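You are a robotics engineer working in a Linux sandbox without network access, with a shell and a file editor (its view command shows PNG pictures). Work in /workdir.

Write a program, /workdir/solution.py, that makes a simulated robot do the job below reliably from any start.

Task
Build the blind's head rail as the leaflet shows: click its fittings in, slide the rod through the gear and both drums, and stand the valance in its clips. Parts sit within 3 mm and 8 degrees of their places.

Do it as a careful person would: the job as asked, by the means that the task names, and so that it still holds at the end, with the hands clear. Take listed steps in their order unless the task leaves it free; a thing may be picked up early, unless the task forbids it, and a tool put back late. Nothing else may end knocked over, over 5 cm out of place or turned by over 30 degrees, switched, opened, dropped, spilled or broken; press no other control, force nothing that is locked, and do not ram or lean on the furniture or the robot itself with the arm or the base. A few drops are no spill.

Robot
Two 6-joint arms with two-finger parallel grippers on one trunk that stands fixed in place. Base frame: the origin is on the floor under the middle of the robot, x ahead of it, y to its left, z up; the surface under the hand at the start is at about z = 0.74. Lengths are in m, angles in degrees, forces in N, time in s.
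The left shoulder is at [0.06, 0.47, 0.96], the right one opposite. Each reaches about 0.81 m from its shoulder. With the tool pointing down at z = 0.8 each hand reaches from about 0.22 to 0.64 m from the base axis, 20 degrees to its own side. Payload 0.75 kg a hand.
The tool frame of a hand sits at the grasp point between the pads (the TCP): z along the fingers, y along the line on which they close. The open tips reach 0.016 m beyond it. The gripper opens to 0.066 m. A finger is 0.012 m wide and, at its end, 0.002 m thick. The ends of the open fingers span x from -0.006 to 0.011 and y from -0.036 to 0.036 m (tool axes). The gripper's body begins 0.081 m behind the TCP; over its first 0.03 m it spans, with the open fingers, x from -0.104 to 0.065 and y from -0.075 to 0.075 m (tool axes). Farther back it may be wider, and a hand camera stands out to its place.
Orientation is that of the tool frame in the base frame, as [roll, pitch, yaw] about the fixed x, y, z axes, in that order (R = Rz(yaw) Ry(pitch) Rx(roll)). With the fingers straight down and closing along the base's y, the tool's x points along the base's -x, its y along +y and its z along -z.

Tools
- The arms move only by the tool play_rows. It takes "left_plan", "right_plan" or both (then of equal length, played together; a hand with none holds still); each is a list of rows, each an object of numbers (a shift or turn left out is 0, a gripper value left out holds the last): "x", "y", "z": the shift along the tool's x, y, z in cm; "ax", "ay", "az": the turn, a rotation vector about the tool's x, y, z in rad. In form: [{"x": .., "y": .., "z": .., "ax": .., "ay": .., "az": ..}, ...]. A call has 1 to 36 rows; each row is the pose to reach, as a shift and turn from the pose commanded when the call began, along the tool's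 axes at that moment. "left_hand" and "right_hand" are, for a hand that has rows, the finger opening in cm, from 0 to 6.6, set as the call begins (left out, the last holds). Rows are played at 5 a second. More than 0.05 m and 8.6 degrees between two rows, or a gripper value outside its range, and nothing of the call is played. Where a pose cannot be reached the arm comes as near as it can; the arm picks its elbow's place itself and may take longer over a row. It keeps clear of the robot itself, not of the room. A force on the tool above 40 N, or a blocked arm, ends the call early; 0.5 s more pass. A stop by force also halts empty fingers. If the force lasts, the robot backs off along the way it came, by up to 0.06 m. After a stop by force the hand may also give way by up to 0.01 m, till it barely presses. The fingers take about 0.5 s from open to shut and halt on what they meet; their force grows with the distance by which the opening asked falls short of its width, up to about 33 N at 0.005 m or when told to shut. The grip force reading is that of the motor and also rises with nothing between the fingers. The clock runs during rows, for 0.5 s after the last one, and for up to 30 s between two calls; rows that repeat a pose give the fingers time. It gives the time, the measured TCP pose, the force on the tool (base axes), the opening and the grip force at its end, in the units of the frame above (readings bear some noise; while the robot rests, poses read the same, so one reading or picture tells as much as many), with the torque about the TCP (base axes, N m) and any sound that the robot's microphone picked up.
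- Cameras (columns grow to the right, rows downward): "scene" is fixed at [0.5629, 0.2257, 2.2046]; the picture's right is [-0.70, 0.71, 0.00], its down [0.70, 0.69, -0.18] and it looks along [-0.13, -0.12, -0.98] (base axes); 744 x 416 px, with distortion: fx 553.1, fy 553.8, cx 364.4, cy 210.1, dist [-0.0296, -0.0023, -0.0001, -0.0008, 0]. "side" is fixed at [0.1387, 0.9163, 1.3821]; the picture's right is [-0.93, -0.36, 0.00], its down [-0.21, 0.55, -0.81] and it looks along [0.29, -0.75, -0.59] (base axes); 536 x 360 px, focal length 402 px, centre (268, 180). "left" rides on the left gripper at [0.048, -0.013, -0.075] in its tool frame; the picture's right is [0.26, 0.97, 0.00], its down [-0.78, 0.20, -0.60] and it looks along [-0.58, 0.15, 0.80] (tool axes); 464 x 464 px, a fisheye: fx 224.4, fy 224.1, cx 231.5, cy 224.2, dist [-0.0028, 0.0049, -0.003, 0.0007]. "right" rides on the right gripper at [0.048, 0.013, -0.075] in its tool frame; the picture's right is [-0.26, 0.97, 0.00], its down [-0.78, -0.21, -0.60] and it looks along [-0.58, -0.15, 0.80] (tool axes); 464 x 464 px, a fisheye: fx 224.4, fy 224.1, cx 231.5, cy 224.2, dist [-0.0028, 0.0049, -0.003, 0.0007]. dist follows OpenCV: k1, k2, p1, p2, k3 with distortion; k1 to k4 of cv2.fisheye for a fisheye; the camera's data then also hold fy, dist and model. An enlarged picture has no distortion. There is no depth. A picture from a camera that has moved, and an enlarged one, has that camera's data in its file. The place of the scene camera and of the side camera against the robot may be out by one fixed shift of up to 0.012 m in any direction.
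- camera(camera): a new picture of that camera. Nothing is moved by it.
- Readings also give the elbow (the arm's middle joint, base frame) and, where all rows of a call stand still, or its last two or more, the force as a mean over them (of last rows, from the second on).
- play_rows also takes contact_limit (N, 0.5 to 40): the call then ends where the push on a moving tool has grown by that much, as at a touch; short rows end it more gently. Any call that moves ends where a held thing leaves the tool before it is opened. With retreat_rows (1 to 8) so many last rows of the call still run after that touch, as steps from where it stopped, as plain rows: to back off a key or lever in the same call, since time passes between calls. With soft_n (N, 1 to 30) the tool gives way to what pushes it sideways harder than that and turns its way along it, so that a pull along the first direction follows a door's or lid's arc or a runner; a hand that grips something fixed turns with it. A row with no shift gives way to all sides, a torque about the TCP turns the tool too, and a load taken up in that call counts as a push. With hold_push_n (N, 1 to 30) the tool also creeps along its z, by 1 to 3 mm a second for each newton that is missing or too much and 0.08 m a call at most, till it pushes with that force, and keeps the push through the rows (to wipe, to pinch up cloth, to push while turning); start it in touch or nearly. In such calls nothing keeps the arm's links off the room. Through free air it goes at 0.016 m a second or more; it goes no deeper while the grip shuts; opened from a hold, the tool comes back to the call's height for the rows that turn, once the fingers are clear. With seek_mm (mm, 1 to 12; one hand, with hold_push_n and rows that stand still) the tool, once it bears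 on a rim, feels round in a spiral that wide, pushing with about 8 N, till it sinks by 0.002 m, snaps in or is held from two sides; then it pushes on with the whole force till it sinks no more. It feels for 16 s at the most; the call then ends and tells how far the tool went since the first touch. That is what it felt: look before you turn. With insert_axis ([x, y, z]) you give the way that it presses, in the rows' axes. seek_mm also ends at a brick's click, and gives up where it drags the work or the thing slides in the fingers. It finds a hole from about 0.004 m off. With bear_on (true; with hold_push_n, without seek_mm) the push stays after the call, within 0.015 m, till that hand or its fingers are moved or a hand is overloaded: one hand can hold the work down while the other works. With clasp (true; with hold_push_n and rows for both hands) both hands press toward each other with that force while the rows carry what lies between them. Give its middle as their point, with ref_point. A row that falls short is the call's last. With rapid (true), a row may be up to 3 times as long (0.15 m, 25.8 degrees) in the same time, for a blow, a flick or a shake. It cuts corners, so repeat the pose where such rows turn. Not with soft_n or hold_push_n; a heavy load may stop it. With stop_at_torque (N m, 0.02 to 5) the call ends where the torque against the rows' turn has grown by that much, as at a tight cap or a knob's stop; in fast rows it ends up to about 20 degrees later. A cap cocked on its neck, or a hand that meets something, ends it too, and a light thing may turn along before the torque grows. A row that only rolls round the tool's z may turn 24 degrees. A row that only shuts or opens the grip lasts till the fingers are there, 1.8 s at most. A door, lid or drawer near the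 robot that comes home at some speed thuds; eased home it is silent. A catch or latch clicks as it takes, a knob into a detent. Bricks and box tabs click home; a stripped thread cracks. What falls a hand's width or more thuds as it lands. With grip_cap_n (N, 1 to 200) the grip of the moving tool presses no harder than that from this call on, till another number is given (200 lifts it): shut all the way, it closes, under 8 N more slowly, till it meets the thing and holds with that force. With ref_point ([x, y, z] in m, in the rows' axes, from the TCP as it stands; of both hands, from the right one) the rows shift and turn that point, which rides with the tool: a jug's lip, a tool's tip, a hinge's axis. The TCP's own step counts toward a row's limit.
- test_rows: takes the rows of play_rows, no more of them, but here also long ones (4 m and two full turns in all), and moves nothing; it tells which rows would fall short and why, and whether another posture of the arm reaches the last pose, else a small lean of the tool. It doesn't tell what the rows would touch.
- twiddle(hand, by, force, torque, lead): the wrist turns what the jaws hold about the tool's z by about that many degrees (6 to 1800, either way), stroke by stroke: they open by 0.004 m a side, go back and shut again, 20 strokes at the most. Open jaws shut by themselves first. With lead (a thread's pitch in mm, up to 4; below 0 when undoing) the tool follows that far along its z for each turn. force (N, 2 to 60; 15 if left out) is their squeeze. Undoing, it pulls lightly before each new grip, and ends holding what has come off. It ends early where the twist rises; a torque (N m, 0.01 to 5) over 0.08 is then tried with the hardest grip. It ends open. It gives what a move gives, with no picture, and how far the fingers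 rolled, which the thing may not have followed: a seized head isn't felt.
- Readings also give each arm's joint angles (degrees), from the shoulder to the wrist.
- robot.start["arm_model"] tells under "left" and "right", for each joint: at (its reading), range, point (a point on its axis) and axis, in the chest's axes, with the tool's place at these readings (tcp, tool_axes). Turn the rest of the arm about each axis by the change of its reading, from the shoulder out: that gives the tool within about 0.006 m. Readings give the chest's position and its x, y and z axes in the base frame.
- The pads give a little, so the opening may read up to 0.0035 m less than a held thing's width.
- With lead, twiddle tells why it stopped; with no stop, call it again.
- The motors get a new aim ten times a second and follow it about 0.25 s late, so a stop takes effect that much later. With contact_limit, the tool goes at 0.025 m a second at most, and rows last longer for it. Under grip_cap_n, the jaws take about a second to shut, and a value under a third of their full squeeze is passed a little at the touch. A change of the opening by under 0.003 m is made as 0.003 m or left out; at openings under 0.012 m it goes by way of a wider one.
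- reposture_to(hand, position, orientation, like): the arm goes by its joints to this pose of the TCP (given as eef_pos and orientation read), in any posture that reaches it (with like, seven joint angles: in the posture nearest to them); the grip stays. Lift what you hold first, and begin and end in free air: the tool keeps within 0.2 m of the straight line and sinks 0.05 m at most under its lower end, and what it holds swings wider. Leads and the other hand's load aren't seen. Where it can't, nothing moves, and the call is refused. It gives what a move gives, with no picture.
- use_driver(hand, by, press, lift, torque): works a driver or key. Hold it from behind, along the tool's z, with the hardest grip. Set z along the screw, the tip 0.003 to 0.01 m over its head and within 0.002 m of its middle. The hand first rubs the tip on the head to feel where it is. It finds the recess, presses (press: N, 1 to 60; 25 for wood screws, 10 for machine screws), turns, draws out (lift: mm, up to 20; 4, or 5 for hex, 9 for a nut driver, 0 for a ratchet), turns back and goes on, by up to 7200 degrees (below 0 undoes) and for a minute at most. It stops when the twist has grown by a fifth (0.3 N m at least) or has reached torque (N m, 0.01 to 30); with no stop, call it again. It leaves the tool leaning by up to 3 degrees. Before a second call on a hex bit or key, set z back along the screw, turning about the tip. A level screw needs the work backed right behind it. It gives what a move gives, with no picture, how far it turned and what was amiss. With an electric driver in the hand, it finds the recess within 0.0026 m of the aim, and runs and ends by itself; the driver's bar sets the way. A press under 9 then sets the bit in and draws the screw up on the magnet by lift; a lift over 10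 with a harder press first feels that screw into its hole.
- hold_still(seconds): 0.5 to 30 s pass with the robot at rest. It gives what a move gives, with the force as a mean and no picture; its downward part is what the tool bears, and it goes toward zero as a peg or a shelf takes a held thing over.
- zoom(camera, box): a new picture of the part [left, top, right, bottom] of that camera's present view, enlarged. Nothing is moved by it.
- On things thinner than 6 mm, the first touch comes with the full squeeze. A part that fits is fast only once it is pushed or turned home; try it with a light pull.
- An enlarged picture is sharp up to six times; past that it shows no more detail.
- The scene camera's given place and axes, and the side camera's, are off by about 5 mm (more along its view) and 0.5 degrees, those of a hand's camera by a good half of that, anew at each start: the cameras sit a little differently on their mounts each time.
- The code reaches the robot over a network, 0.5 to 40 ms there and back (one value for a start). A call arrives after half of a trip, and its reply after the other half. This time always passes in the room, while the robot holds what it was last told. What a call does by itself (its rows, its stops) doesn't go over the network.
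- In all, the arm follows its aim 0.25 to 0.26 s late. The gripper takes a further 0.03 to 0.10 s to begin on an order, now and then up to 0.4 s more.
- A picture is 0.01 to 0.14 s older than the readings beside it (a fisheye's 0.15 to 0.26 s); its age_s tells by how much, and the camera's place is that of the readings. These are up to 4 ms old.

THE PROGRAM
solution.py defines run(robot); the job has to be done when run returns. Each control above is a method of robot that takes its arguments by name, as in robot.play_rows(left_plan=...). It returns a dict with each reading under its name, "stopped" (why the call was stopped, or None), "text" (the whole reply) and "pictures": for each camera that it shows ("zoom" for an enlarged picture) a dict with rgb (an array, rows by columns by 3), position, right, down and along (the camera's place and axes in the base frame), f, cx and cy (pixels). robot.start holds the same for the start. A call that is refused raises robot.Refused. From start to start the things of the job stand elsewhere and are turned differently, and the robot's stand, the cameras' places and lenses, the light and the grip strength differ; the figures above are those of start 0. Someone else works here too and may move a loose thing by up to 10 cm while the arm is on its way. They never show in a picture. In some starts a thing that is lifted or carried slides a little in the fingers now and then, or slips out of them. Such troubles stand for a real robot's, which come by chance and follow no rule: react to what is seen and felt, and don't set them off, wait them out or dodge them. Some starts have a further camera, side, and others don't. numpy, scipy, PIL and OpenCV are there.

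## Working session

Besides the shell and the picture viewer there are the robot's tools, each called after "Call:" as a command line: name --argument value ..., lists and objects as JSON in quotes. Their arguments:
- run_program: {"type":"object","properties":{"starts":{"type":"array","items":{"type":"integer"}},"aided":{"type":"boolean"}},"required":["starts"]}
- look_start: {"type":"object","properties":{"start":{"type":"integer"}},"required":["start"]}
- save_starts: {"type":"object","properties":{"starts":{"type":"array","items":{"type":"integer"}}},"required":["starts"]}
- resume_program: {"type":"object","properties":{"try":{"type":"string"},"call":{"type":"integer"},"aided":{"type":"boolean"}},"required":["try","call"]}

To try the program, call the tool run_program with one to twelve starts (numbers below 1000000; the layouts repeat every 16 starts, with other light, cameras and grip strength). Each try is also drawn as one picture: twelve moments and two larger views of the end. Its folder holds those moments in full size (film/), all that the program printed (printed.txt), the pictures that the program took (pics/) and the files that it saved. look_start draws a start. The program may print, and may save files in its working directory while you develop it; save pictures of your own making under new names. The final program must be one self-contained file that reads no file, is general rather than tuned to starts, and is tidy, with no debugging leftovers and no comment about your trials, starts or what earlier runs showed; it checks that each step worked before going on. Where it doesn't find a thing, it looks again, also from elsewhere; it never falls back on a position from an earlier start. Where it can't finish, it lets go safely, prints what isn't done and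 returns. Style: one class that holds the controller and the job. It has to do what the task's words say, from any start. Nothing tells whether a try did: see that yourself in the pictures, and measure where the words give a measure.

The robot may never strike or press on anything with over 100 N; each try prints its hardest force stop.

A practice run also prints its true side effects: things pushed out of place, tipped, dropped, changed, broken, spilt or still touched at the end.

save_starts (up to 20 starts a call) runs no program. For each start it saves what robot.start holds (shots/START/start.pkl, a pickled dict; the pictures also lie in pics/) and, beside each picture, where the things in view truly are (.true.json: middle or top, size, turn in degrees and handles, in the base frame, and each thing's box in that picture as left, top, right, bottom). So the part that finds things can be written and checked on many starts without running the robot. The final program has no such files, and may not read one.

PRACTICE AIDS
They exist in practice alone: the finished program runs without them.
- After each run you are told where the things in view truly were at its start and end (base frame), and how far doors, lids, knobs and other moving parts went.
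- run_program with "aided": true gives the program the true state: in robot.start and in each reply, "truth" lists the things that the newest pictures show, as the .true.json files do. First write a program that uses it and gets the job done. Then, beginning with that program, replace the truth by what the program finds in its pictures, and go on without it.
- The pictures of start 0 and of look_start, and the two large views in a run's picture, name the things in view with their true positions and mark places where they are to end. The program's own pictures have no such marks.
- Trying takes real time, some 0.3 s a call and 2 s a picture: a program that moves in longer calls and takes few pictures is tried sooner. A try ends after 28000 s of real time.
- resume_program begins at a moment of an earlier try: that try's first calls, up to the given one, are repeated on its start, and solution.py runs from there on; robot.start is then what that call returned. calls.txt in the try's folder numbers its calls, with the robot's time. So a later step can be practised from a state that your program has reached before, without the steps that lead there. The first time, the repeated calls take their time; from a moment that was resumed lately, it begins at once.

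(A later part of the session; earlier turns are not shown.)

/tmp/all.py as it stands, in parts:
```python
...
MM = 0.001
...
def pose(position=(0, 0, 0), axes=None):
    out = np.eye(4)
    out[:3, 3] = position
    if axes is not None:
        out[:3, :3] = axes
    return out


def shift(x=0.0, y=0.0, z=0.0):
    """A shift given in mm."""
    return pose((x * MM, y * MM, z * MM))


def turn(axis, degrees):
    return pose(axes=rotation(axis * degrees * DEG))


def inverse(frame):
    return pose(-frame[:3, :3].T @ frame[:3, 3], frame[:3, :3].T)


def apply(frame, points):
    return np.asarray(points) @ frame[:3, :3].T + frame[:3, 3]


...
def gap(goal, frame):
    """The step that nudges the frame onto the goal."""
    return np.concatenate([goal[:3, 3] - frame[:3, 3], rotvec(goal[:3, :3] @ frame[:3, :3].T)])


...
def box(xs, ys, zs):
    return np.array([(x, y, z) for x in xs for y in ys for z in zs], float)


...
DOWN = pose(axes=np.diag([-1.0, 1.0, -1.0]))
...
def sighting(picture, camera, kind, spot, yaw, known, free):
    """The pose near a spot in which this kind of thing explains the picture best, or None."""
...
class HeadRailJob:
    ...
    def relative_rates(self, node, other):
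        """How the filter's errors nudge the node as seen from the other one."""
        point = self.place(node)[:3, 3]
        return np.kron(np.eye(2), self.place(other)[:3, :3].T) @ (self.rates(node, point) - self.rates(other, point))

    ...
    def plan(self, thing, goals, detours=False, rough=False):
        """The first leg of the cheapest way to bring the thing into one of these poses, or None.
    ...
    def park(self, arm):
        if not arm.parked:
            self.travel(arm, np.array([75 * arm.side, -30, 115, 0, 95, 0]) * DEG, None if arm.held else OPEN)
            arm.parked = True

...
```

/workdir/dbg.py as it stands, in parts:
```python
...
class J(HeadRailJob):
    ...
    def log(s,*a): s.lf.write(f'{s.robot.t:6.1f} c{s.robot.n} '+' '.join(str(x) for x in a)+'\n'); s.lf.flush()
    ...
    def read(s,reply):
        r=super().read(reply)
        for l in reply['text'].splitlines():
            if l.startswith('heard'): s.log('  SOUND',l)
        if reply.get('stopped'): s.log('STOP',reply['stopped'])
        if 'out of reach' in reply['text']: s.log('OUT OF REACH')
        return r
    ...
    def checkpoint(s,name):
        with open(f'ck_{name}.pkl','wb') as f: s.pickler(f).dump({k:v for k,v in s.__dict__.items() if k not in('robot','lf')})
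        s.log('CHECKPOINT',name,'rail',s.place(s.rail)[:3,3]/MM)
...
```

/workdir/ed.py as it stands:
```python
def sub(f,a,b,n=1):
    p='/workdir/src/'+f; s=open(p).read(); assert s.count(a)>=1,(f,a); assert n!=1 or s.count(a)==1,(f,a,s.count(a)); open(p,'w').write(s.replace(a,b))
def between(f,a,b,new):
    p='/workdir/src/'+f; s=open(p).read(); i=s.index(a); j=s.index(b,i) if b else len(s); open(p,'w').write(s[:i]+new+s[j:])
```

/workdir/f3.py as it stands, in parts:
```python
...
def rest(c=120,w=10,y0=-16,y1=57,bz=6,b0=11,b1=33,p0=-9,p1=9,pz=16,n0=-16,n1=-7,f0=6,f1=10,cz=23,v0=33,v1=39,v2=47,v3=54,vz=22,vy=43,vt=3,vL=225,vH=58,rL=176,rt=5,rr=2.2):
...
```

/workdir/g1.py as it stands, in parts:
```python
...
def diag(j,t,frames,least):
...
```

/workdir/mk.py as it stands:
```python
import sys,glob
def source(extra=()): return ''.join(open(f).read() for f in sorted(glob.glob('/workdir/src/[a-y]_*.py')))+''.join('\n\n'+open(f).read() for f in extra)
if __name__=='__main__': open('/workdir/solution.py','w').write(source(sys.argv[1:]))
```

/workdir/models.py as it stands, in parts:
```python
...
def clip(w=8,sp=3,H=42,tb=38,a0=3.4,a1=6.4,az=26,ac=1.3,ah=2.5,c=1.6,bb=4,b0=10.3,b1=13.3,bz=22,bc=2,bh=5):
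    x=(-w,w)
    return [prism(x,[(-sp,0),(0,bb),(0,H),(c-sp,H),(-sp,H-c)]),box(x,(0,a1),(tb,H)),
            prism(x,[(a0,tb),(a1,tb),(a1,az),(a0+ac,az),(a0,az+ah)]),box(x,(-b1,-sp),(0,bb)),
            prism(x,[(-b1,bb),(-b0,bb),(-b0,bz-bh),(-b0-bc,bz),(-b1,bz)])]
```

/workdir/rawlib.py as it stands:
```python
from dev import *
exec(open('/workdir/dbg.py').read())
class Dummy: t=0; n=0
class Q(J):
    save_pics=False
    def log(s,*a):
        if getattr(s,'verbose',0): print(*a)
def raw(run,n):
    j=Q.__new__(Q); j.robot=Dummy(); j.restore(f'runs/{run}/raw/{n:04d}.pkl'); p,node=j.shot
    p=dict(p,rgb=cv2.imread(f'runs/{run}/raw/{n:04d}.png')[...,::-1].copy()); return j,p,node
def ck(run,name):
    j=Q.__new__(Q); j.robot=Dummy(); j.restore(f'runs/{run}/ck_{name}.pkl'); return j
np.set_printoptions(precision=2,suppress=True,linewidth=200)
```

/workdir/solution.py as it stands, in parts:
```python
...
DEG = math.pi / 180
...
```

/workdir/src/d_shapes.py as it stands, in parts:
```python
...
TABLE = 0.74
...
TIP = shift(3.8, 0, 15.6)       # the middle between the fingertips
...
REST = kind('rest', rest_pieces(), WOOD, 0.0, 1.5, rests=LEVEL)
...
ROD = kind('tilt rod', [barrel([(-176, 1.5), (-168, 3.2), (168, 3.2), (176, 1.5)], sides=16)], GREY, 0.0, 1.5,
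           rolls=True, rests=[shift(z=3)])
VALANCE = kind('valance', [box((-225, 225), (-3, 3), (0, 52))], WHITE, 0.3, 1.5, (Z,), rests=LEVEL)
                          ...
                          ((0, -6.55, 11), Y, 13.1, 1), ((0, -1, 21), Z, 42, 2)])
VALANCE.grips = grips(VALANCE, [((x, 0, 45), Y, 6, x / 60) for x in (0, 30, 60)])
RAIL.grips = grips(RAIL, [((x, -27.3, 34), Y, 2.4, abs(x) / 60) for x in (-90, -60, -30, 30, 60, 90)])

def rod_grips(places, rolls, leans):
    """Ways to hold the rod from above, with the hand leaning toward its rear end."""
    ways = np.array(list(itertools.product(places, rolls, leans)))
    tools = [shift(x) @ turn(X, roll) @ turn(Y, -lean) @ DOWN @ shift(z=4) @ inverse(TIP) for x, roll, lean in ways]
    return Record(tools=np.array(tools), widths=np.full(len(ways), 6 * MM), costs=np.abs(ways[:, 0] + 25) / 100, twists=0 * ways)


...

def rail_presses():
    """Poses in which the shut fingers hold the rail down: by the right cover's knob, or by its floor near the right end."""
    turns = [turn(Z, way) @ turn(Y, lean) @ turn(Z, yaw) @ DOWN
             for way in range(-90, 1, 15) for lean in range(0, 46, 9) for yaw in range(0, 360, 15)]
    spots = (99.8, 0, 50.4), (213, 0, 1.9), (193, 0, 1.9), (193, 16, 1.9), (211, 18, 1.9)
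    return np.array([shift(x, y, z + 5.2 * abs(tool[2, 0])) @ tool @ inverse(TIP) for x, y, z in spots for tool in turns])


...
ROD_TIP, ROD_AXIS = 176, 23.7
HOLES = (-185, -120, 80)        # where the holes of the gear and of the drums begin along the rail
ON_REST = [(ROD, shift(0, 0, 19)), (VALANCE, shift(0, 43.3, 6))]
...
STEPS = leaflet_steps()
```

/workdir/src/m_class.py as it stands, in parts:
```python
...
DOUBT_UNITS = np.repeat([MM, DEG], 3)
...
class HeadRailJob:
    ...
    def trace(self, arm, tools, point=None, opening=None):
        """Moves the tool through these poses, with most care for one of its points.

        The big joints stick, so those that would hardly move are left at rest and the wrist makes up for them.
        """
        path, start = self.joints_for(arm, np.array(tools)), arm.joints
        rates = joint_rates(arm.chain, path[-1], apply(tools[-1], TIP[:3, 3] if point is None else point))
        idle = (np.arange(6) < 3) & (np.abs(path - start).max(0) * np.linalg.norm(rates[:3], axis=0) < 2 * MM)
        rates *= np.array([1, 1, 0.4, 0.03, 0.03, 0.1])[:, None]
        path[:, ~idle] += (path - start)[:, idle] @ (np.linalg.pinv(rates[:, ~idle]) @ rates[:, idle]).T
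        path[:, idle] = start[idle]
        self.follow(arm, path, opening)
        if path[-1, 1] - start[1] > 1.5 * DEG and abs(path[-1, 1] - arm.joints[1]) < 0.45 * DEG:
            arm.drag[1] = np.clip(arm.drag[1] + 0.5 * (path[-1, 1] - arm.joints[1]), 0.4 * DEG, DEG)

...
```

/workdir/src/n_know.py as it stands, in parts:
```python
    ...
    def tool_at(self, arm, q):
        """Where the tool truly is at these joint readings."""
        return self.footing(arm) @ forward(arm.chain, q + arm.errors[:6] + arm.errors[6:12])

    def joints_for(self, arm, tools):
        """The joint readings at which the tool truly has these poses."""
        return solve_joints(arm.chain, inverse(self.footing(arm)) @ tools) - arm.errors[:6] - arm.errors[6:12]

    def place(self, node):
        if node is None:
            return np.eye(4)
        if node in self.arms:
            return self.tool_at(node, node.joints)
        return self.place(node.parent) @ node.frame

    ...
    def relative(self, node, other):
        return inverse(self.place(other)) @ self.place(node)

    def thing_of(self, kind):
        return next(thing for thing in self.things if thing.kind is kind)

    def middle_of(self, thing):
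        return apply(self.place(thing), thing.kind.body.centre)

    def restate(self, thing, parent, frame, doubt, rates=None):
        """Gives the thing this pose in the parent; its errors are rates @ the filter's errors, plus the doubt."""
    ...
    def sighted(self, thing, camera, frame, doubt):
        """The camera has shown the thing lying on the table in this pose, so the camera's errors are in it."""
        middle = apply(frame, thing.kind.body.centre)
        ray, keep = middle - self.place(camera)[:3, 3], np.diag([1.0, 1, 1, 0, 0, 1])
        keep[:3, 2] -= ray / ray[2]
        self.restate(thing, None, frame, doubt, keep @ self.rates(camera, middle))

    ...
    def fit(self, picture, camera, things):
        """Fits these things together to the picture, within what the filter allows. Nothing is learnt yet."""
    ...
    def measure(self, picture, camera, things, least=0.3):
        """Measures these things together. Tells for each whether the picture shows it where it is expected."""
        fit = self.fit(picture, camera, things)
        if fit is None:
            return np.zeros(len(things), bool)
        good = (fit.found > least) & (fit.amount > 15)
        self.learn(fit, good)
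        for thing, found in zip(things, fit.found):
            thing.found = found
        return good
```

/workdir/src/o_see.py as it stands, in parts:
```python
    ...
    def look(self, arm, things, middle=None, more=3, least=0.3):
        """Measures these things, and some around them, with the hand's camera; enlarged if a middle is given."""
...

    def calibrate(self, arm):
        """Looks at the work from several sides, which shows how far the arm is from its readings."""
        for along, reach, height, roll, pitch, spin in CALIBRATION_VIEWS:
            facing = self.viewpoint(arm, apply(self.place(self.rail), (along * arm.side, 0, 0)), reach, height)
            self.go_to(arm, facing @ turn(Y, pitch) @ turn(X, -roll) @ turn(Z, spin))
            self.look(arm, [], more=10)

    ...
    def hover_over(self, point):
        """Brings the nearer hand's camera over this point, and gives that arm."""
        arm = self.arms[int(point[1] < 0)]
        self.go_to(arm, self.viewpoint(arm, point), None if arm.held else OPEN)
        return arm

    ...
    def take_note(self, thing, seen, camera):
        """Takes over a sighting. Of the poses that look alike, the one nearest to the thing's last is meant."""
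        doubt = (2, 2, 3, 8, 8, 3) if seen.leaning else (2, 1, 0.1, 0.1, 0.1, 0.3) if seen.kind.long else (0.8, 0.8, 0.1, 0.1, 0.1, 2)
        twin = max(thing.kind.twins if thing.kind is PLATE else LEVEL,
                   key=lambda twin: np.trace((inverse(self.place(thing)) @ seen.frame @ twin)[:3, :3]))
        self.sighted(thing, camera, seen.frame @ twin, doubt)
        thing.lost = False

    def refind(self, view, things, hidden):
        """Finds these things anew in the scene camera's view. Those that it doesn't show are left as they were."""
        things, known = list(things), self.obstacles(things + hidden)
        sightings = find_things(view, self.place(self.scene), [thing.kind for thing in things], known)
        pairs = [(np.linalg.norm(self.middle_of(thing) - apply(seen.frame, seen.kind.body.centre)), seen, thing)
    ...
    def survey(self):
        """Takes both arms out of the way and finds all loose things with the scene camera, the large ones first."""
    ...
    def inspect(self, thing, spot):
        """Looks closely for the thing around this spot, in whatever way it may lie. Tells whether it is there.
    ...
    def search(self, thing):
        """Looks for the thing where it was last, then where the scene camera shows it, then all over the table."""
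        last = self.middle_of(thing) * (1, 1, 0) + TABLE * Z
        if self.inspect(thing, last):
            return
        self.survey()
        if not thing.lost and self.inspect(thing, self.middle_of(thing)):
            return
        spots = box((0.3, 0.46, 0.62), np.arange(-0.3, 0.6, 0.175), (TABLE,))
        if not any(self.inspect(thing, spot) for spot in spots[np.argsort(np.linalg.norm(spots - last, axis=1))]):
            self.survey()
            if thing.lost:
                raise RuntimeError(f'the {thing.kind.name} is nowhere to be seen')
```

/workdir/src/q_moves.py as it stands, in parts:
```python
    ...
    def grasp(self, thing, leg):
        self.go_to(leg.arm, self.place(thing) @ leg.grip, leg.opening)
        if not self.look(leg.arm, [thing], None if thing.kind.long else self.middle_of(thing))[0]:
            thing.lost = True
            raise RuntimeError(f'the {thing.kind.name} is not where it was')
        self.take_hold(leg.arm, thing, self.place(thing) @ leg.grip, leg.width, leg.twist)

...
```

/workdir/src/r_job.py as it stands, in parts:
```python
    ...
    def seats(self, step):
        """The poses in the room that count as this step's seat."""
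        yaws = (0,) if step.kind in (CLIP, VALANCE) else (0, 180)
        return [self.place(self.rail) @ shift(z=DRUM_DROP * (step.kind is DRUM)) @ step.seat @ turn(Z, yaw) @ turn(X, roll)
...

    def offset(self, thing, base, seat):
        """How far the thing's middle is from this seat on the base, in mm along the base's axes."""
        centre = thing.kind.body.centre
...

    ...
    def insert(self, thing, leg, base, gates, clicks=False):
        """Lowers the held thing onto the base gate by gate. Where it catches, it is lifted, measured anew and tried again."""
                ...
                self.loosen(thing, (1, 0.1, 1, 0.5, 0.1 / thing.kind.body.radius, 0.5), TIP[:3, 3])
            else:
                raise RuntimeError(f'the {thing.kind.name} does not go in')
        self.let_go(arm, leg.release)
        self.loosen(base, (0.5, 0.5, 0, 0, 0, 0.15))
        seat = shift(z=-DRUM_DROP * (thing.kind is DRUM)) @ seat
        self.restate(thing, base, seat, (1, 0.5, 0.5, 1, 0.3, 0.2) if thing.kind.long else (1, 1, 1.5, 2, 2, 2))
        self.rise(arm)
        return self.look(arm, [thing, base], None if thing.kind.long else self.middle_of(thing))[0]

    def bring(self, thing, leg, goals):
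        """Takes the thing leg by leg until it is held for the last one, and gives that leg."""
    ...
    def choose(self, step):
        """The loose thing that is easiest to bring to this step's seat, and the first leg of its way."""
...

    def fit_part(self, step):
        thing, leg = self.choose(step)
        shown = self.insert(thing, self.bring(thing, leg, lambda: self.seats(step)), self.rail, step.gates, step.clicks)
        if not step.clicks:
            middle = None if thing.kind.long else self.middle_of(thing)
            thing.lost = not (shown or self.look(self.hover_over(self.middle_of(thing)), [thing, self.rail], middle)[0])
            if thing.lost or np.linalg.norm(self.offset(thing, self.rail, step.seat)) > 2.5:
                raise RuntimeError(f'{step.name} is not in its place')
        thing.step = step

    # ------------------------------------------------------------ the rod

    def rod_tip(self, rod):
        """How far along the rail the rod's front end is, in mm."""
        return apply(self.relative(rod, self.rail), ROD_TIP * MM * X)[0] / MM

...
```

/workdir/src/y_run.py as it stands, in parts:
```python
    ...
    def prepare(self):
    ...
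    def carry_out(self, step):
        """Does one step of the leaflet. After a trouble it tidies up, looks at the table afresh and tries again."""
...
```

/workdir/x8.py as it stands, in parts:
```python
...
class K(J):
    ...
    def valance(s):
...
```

```bash
cd /workdir; cat ed.py; python3 - <<'E'
from ed import *
# never descend toward a pose that the arm cannot reach
sub('m_class.py','''        path, start = self.joints_for(arm, np.array(tools)), arm.joints
''','''        path, start = self.joints_for(arm, np.array(tools)), arm.joints
        short = gap(self.tool_at(arm, np.clip(path[-1], arm.chain.low, arm.chain.high)) @ TIP, tools[-1] @ TIP)[:3]
        if np.linalg.norm(short) > 5 * MM and tools[-1][2, 3] < self.place(arm)[2, 3] - 5 * MM:
            raise RuntimeError(f'the {arm.name} arm does not reach down there')
''')
# faint rod
sub('q_moves.py','''        if not self.look(leg.arm, [thing], None if thing.kind.long else self.middle_of(thing))[0]:
            thing.lost = True''','''        if not self.look(leg.arm, [thing], None if thing.kind.long else self.middle_of(thing))[0]:
            thing.lost = True''')
sub('n_know.py','''        good = (fit.found > least) & (fit.amount > 15)
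''','''        good = (fit.found > [least / 2 if thing.kind is ROD else least for thing in things]) & (fit.amount > 15)
''')
sub('n_know.py','''        """Measures these things together. Tells for each whether the picture shows it where it is expected."""
''','''        """Measures these things together. Tells for each whether the picture shows it where it is expected.

        Less is asked of the rod, whose shiny sides fade into what is behind them.
        """
''')
sub('o_see.py','''        self.sighted(thing, camera, seen.frame @ twin, doubt)
        thing.lost = False
''','''        self.sighted(thing, camera, seen.frame @ twin, doubt)
        thing.lost, rest = False, self.thing_of(REST)
        for slot in (slot for kind, slot in ON_REST if kind is thing.kind and not rest.lost):
            ends = apply(inverse(slot) @ self.relative(thing, rest), box((-0.12, 0.12), (0,), (0,)))
            if np.abs(ends[:, 1]).max() < 0.008:
                self.restate(thing, rest, pose(ends[:, 0].mean() * X) @ slot, (4, 1.5, 0.3, 0.1, 0.2, 0.4))
''')
sub('o_see.py','''        """Takes over a sighting. Of the poses that look alike, the one nearest to the thing's last is meant."""
''','''        """Takes over a sighting. Of the poses that look alike, the one nearest to the thing's last is meant.

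        A rod or valance that shows in line with its slot in the rest is in that slot.
        """
''')
sub('o_see.py','''        """Looks for the thing where it was last, then where the scene camera shows it, then all over the table."""
        last = self.middle_of(thing) * (1, 1, 0) + TABLE * Z
        if self.inspect(thing, last):
            return
        self.survey()
        if not thing.lost and self.inspect(thing, self.middle_of(thing)):
            return
''','''        """Looks for the thing where it was last, then where the scene camera shows it, then all over the table.

        The scene camera is enough for a long thing, of which a hand's camera shows only a part.
        """
        last = self.middle_of(thing) * (1, 1, 0) + TABLE * Z
        if not thing.kind.long and self.inspect(thing, last):
            return
        self.survey()
        if not thing.lost and (thing.kind.long or self.inspect(thing, self.middle_of(thing))):
            return
''')
sub('o_see.py','''    def calibrate(self, arm):''','''    def watch_end(self, valance):
        """Measures the valance lengthwise, which only a close look at an end shows. Tells whether it is there."""
        end = max(apply(self.place(valance), box((-0.225, 0.225), (0,), (0.03,))), key=lambda end: end[1])
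        arm = self.hover_over(end + 0.25 * (end - self.middle_of(valance)))
        along = np.zeros(len(self.covariance))
        along[valance.at:valance.at + 3] = 7 * MM * valance.frame[:3, 0]
        self.covariance += np.outer(along, along)
        return self.look(arm, [valance], end)[0]

    def calibrate(self, arm):''')
sub('r_job.py','''        return self.look(arm, [thing, base], None if thing.kind.long else self.middle_of(thing))[0]
''','''        return self.look(arm, [base, thing], None if thing.kind.long else self.middle_of(thing))[1]
''')
between('r_job.py','    def fit_part(self, step):','    # ------------------------------------------------------------ the rod','''    def fit_part(self, step):
        """Brings a part to its seat. A click tells that it is home; of those that don't click, a last look does."""
        thing, leg = self.choose(step)
        if thing.kind is VALANCE and thing.parent is not self.rail:
            self.watch_end(thing)
        shown = self.insert(thing, self.bring(thing, leg, lambda: self.seats(step)), self.rail, step.gates, step.clicks)
        if thing.kind is VALANCE:
            thing.lost = not self.watch_end(thing)
        elif not (step.clicks or shown):
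            thing.lost = not self.look(self.hover_over(self.middle_of(thing)), [self.rail, thing], self.middle_of(thing))[1]
        if not step.clicks and (thing.lost or (np.abs(self.offset(thing, self.rail, step.seat)) > 2).any()):
            raise RuntimeError(f'{step.name} is not in its place')
        thing.step = step

''')
sub('d_shapes.py','[((x, 0, 45), Y, 6, x / 60) for x in (0, 30, 60)]','[((x, 0, 45), Y, 6, x / 60) for x in (24, 45, 66)]')
between('d_shapes.py','def rod_grips(','def rail_presses','''def rod_grips(places, rolls, leans, depths):
    """Ways to hold the rod from above, with the hand leaning toward its rear end and the fingertips so far past its axis."""
    ways = np.array(list(itertools.product(places, rolls, leans, depths)))
    tools = [shift(x) @ turn(X, roll) @ turn(Y, -lean) @ DOWN @ shift(z=depth) @ inverse(TIP) for x, roll, lean, depth in ways]
    return Record(tools=np.array(tools), widths=np.full(len(ways), 6 * MM), twists=np.zeros((len(ways), 3)),
                  costs=np.abs(ways[:, 0] + 25) / 100 + max(depths) - ways[:, 3])


ROD.grips = rod_grips((0, -25, -50), range(-45, 46, 15), range(0, 46, 5), (4, 2, 1))


''')
E
sed -n '/def fit_part/,/def rod_tip/p' src/r_job.py; sed -n '/def rod_grips/,/def rail_presses/p' src/d_shapes.py; cat f13.py | head -40
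```

```text
def sub(f,a,b,n=1):
    p='/workdir/src/'+f; s=open(p).read(); assert s.count(a)>=1,(f,a); assert n!=1 or s.count(a)==1,(f,a,s.count(a)); open(p,'w').write(s.replace(a,b))
def between(f,a,b,new):
    p='/workdir/src/'+f; s=open(p).read(); i=s.index(a); j=s.index(b,i) if b else len(s); open(p,'w').write(s[:i]+new+s[j:])
    def fit_part(self, step):
        """Brings a part to its seat. A click tells that it is home; of those that don't click, a last look does."""
        thing, leg = self.choose(step)
        if thing.kind is VALANCE and thing.parent is not self.rail:
            self.watch_end(thing)
        shown = self.insert(thing, self.bring(thing, leg, lambda: self.seats(step)), self.rail, step.gates, step.clicks)
        if thing.kind is VALANCE:
            thing.lost = not self.watch_end(thing)
        elif not (step.clicks or shown):
            thing.lost = not self.look(self.hover_over(self.middle_of(thing)), [self.rail, thing], self.middle_of(thing))[1]
        if not step.clicks and (thing.lost or (np.abs(self.offset(thing, self.rail, step.seat)) > 2).any()):
            raise RuntimeError(f'{step.name} is not in its place')
        thing.step = step

    # ------------------------------------------------------------ the rod

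    def rod_tip(self, rod):
def rod_grips(places, rolls, leans, depths):
    """Ways to hold the rod from above, with the hand leaning toward its rear end and the fingertips so far past its axis."""
    ways = np.array(list(itertools.product(places, rolls, leans, depths)))
    tools = [shift(x) @ turn(X, roll) @ turn(Y, -lean) @ DOWN @ shift(z=depth) @ inverse(TIP) for x, roll, lean, depth in ways]
    return Record(tools=np.array(tools), widths=np.full(len(ways), 6 * MM), twists=np.zeros((len(ways), 3)),
                  costs=np.abs(ways[:, 0] + 25) / 100 + max(depths) - ways[:, 3])


ROD.grips = rod_grips((0, -25, -50), range(-45, 46, 15), range(0, 46, 5), (4, 2, 1))


def rail_presses():
from f9 import *
class R: pass
def setup(s):
    L=LOG(s); r=R(); r.start=L['start']; j=HeadRailJob(r); j.things=[]; pic=scene_of(L); C=j.place(j.scene)
    fn=f'/tmp/found{s}.pkl'
    ALL={k.name:k for k in FITTINGS+[RAIL,BOARD,REST,LEAFLET,ROD,VALANCE]}
    if not os.path.exists(fn):
        known=[(PLATFORM,np.eye(4))]; big=find_things(pic,C,[RAIL,BOARD,REST],known); out=[(f.kind,f.frame,False) for f in big]
        for f in big:
            if f.kind is REST: out+=[(VALANCE,f.frame@shift(0,43.3,6),False),(ROD,f.frame@shift(0,0,19)@turn(X,30),False)]
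        for w in ([LEAFLET],[k for k in FITTINGS for _ in range(k.count)]):
            out+=[(f.kind,f.frame,f.leaning) for f in find_things(pic,C,w,known+[(k.body,F) for k,F,_ in out])]
        pickle.dump([(k.name,F,l) for k,F,l in out],open(fn,'wb'))
    for n,F,l in pickle.load(open(fn,'rb')):
        t=j.add_node(F,None,np.array((200,200,3,8,8,30) if l else (200,200,0.1,0.1,0.1,30)),kind=ALL[n],lost=False); j.things.append(t); j.sighted(t,j.scene,F,np.array((2,2,3,8,8,3) if l else (2,1,0.1,0.1,0.1,0.3) if t.kind.long else (0.7,0.7,0.1,0.1,0.1,2)))
    return L,j,pic
def anchor(j,pic,t):
    return
    back=inverse(j.place(j.scene)); items=[(t.kind.body,back@j.place(t))]+[(b,back@f) for b,f in j.screens(j.scene,[t])]
    rates=j.relative_rates(t,j.scene); 
    lean=j.covariance[t.at+2,t.at+2]>1e-6
    fit=fit_edges(pic,items,1,lying_spread(j.place(j.scene),None,1,2,*((1,3) if lean else ())),False)
    fit.rates=rates; fit.floor=np.repeat([0.4*MM,0.4*MM/t.kind.body.radius],3)**2; fit.step=gap(fit.frames[0],items[0][1])
    P=np.diag([1,1,0,0,0,1.]) if not lean else np.eye(6)
    j.learn(fit,[True])
if __name__=='__main__':
  for s in map(int,sys.argv[1:]):
    L,j,pic=setup(s)
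    for t in j.things: anchor(j,pic,t)
    t0=time.time(); ims=[]
    for h,q,T,p in L['views']:
        if p.get('model')!='fisheye': continue
        arm=j.arms[h=='right']; j.note_joints(arm,q); arm.width=0.066
        first=not hasattr(arm,'seen'); arm.seen=True
        fg=j.measure(p,arm.camera,j.fingers(arm))
        vis=sorted([(j.in_view(p,arm.camera,t),k) for k,t in enumerate(j.things)],reverse=True)
        ts=[j.things[k] for v,k in vis if v>80 and j.things[k].kind is not LEAFLET][:10]
        before=j.place(arm); g=j.measure(p,arm.camera,ts); d=gap(j.place(arm),before)
        print(s,h[0],fg*1,' '.join(f'{t.kind.name.split()[-1][:2]}{t.found*100:.0f}' for t in ts),'|',d[:3]/MM,d[3:]/DEG)
    print('time',round(time.time()-t0,1),[a.errors[:6]/DEG for a in j.arms],[np.sqrt(np.diag(j.covariance))[a.at:a.at+6]/DEG for a in j.arms])
```

```bash
cd /workdir; python3 - <<'E'
from ed import *
sub('r_job.py','(np.abs(self.offset(thing, self.rail, step.seat)) > 2).any()','np.linalg.norm(self.offset(thing, self.rail, step.seat)) > 2.2')
E
cat dev.py | head; grep -h -A1 "seated" runs/030*/log.txt runs/027*/log.txt | grep offset | awk '{$1="";$2="";print}' | sed 's/\] \[.*//; s/offset \[//' | python3 -c "
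import sys,numpy as np
a=np.array([[float(x) for x in l.split()] for l in sys.stdin]); n=np.sort(np.linalg.norm(a,axis=1)); print(len(a),n[-12:].round(1),a.mean(0).round(2),a.std(0).round(2))"
cat > h14.py <<'E'
from rawlib import *
import time
for s in range(72,84):
    j=ck(f'030_start{s}','s7'); rod=j.thing_of(ROD)
    lined_up = j.place(j.rail) @ shift(HOLES[0] - 15 - ROD_TIP, 0, ROD_AXIS); goals=[lined_up @ turn(X, roll) for roll in range(-45, 46, 15)]
    def d(p):
        if p is None: return 'NONE'
        return f'{p.arm.name[0]} c{p.cost:.1f} tip{(p.grip@TIP)[:3,3]/MM} z{p.grip[:3,2]}'
    t0=time.time(); out=[d(j.plan(rod,goals)),round(time.time()-t0,1)]
    R=j.place(j.rail)
    for dy in (-55,-150):
        j.restate(rod,None,R@shift(-60,dy,3),np.ones(6)); out.append(d(j.plan(rod,goals)))
    print(s,*out,flush=True)
E
python3 mk.py; python3 h14.py
```

```text
import os
os.environ.setdefault('OMP_NUM_THREADS','1'); os.environ.setdefault('OPENBLAS_NUM_THREADS','1')
import glob,json,pickle,sys,time
import mk
open('/tmp/all.py','w').write(mk.source())
exec(compile(mk.source(),'/tmp/all.py','exec'))
from mont import mont
from truth import truth
np.set_printoptions(precision=2,suppress=True,linewidth=200)
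def load(f):
65 [1.1 1.1 1.1 1.2 1.2 1.3 1.4 1.5 1.5 1.6 2.2 5.8] [-0.07 -0.12  0.2 ] [0.55 0.84 0.42]
72 l c0.5 tip[-23.63   0.    -3.76] z[ 0.34  0.   -0.94] 0.1 l c3.1 tip[-25.   0.  -2.] z[ 0.  0. -1.] l c2.4 tip[-25.   0.  -2.] z[ 0.  0. -1.]
73 l c-0.0 tip[-25.   0.  -4.] z[ 0.  0. -1.] 0.1 l c3.1 tip[-25.   0.  -2.] z[ 0.  0. -1.] NONE
74 l c1.5 tip[-48.     0.    -3.46] z[ 0.5   0.   -0.87] 0.2 l c3.4 tip[-25.   0.  -2.] z[ 0.  0. -1.] NONE
75 l c1.0 tip[-23.96   1.    -3.73] z[ 0.26  0.25 -0.93] 0.1 l c3.2 tip[-25.   0.  -2.] z[ 0.  0. -1.] NONE
76 l c0.0 tip[-24.65   0.    -3.98] z[ 0.09  0.   -1.  ] 0.1 l c3.1 tip[-25.   0.  -2.] z[ 0.  0. -1.] NONE
77 l c0.2 tip[-24.31   0.    -3.94] z[ 0.17  0.   -0.98] 0.1 l c3.1 tip[-25.   0.  -2.] z[ 0.  0. -1.] NONE
78 l c0.0 tip[-24.65   0.    -3.98] z[ 0.09  0.   -1.  ] 0.1 l c3.1 tip[-25.   0.  -2.] z[ 0.  0. -1.] NONE
79 l c-0.0 tip[-25.   0.  -4.] z[ 0.  0. -1.] 0.1 l c3.3 tip[ 0.  0. -2.] z[ 0.  0. -1.] NONE
80 l c0.8 tip[-24.31   1.02  -3.81] z[ 0.17  0.25 -0.95] 0.1 l c3.1 tip[-25.   0.  -2.] z[ 0.  0. -1.] NONE
81 l c0.0 tip[-24.65   0.    -3.98] z[ 0.09  0.   -1.  ] 0.1 l c3.1 tip[-25.   0.  -2.] z[ 0.  0. -1.] NONE
82 l c0.3 tip[-24.31   0.    -3.94] z[ 0.17  0.   -0.98] 0.1 l c3.4 tip[-50.   0.  -2.] z[ 0.  0. -1.] NONE
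83 l c0.1 tip[-24.31   0.    -3.94] z[ 0.17  0.   -0.98] 0.1 l c3.3 tip[ 0.  0. -2.] z[ 0.  0. -1.] NONE
```

```bash
cd /workdir; cat > x11.py <<'E'
class K(J):
    def tell(s,tag):
        s.robot.camera(camera='scene'); T={t['name'] if 'name' in t else t.get('thing'):t for t in s.robot.truth}
        s.log('TRUTH',tag,[ (k,v.get('middle'),v.get('turn')) for k,v in T.items() if k in('head rail','valance')],'belief',s.relative(s.thing_of(VALANCE),s.rail)[:3,3]/MM)
    def watch_end(s,v):
        b=v.frame.copy(); r=super().watch_end(v); R=s.relative_rates(v,s.rail); s.log('END',r,gap(v.frame,b)/DOUBT_UNITS,'sd',np.sqrt(np.diag(R@s.covariance@R.T))[:3]/MM); s.tell('end'); return r
    def insert(s,thing,leg,*a):
        if thing.kind is VALANCE and s.err0:
            e,s.err0=s.err0,0; good=inverse(s.place(s.rail))@leg.frame; leg.frame=s.place(s.rail)@shift(e)@good
            r=super().insert(thing,leg,*a); thing.frame=shift(-e)@thing.frame; s.log('INJECTED',e); return r
        return super().insert(thing,leg,*a)
def run(robot):
    j=K(robot); t0=time.time(); j.err0=[0,17,-17,4,-4,9,-9,0][int(abs(robot.start['left_eef_pos'][0])*1e4)%8]
    try:
        j.prepare(); j.checkpoint('prep')
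        for k,step in list(enumerate(STEPS))[11:]: j.carry_out(step); j.checkpoint(f's{k}')
        for arm in j.arms: j.park(arm)
        j.log('DONE')
    except Exception: j.log(traceback.format_exc())
    j.log('real',time.time()-t0,'cpu',time.process_time())
E
ls shots/ | head -3; head -c 600 shots/16/*scene*.true.json 2>/dev/null || find shots -name "*.true.json" | head -2; python3 mk.py dbg.py x11.py
```

```text
0
1
10
shots/3/pics/000_side.true.json
shots/3/pics/000_scene.true.json
```

```bash
cd /workdir; head -c 700 shots/3/pics/000_scene.true.json; cat truth.py | head -20
```

```text
{"time_s": 0.0, "things": [{"name": "head rail", "centre": [0.42, 0.06, 0.761], "size": [0.444, 0.057, 0.043], "yaw": -90.0, "tilt": 0, "foot_top_z": [0.74, 0.783], "box": [315, 146, 480, 203]}, {"name": "ladder drum", "centre": [0.214, 0.336, 0.753], "size": [0.04, 0.025, 0.025], "yaw": 1.0, "tilt": 0, "foot_top_z": [0.74, 0.765], "box": [272, 210, 283, 226]}, {"name": "ladder drum", "centre": [0.228, 0.199, 0.753], "size": [0.04, 0.025, 0.025], "yaw": -100.0, "tilt": 0, "foot_top_z": [0.74, 0.765], "box": [321, 220, 337, 233]}, {"name": "tilt rod", "centre": [0.478, 0.06, 0.759], "size": [0.352, 0.007, 0.006], "yaw": -90.0, "tilt": 0, "foot_top_z": [0.756, 0.762], "box": [395, 148, 466, 16import json,glob
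def truth(i):
    T={}
    for f in glob.glob(f'shots/{i}/pics/*.true.json'):
        for t in json.load(open(f))['things']: T[(t['name'],tuple(t['centre']))]=t
    return [T[k] for k in sorted(T)]
```

```bash
cd /workdir; python3 - <<'E'
s=open('x11.py').read()
a=s.index("        s.robot.camera(camera='scene'); T="); b=s.index("    def watch_end")
s=s[:a]+"""        try:
            s.robot.camera(camera='scene'); T=s.robot.truth; T=T['things'] if isinstance(T,dict) else T; T={t['name']:t for t in T}
            r,v=T['head rail'],T['valance']; d=(np.array(v['centre'])-r['centre'])/MM; a=r['yaw']*DEG
            s.log('TRUTH',tag,np.array([d[0]*math.cos(a)+d[1]*math.sin(a),-d[0]*math.sin(a)+d[1]*math.cos(a),d[2]]),'belief',s.relative(s.thing_of(VALANCE),s.rail)[:3,3]/MM)
        except Exception as e: s.log('no truth',repr(e))
"""+s[b:]
open('x11.py','w').write(s)
E
python3 mk.py dbg.py x11.py; python3 -c "import ast;ast.parse(open('/workdir/solution.py').read())"
```

```text
(no output)
```

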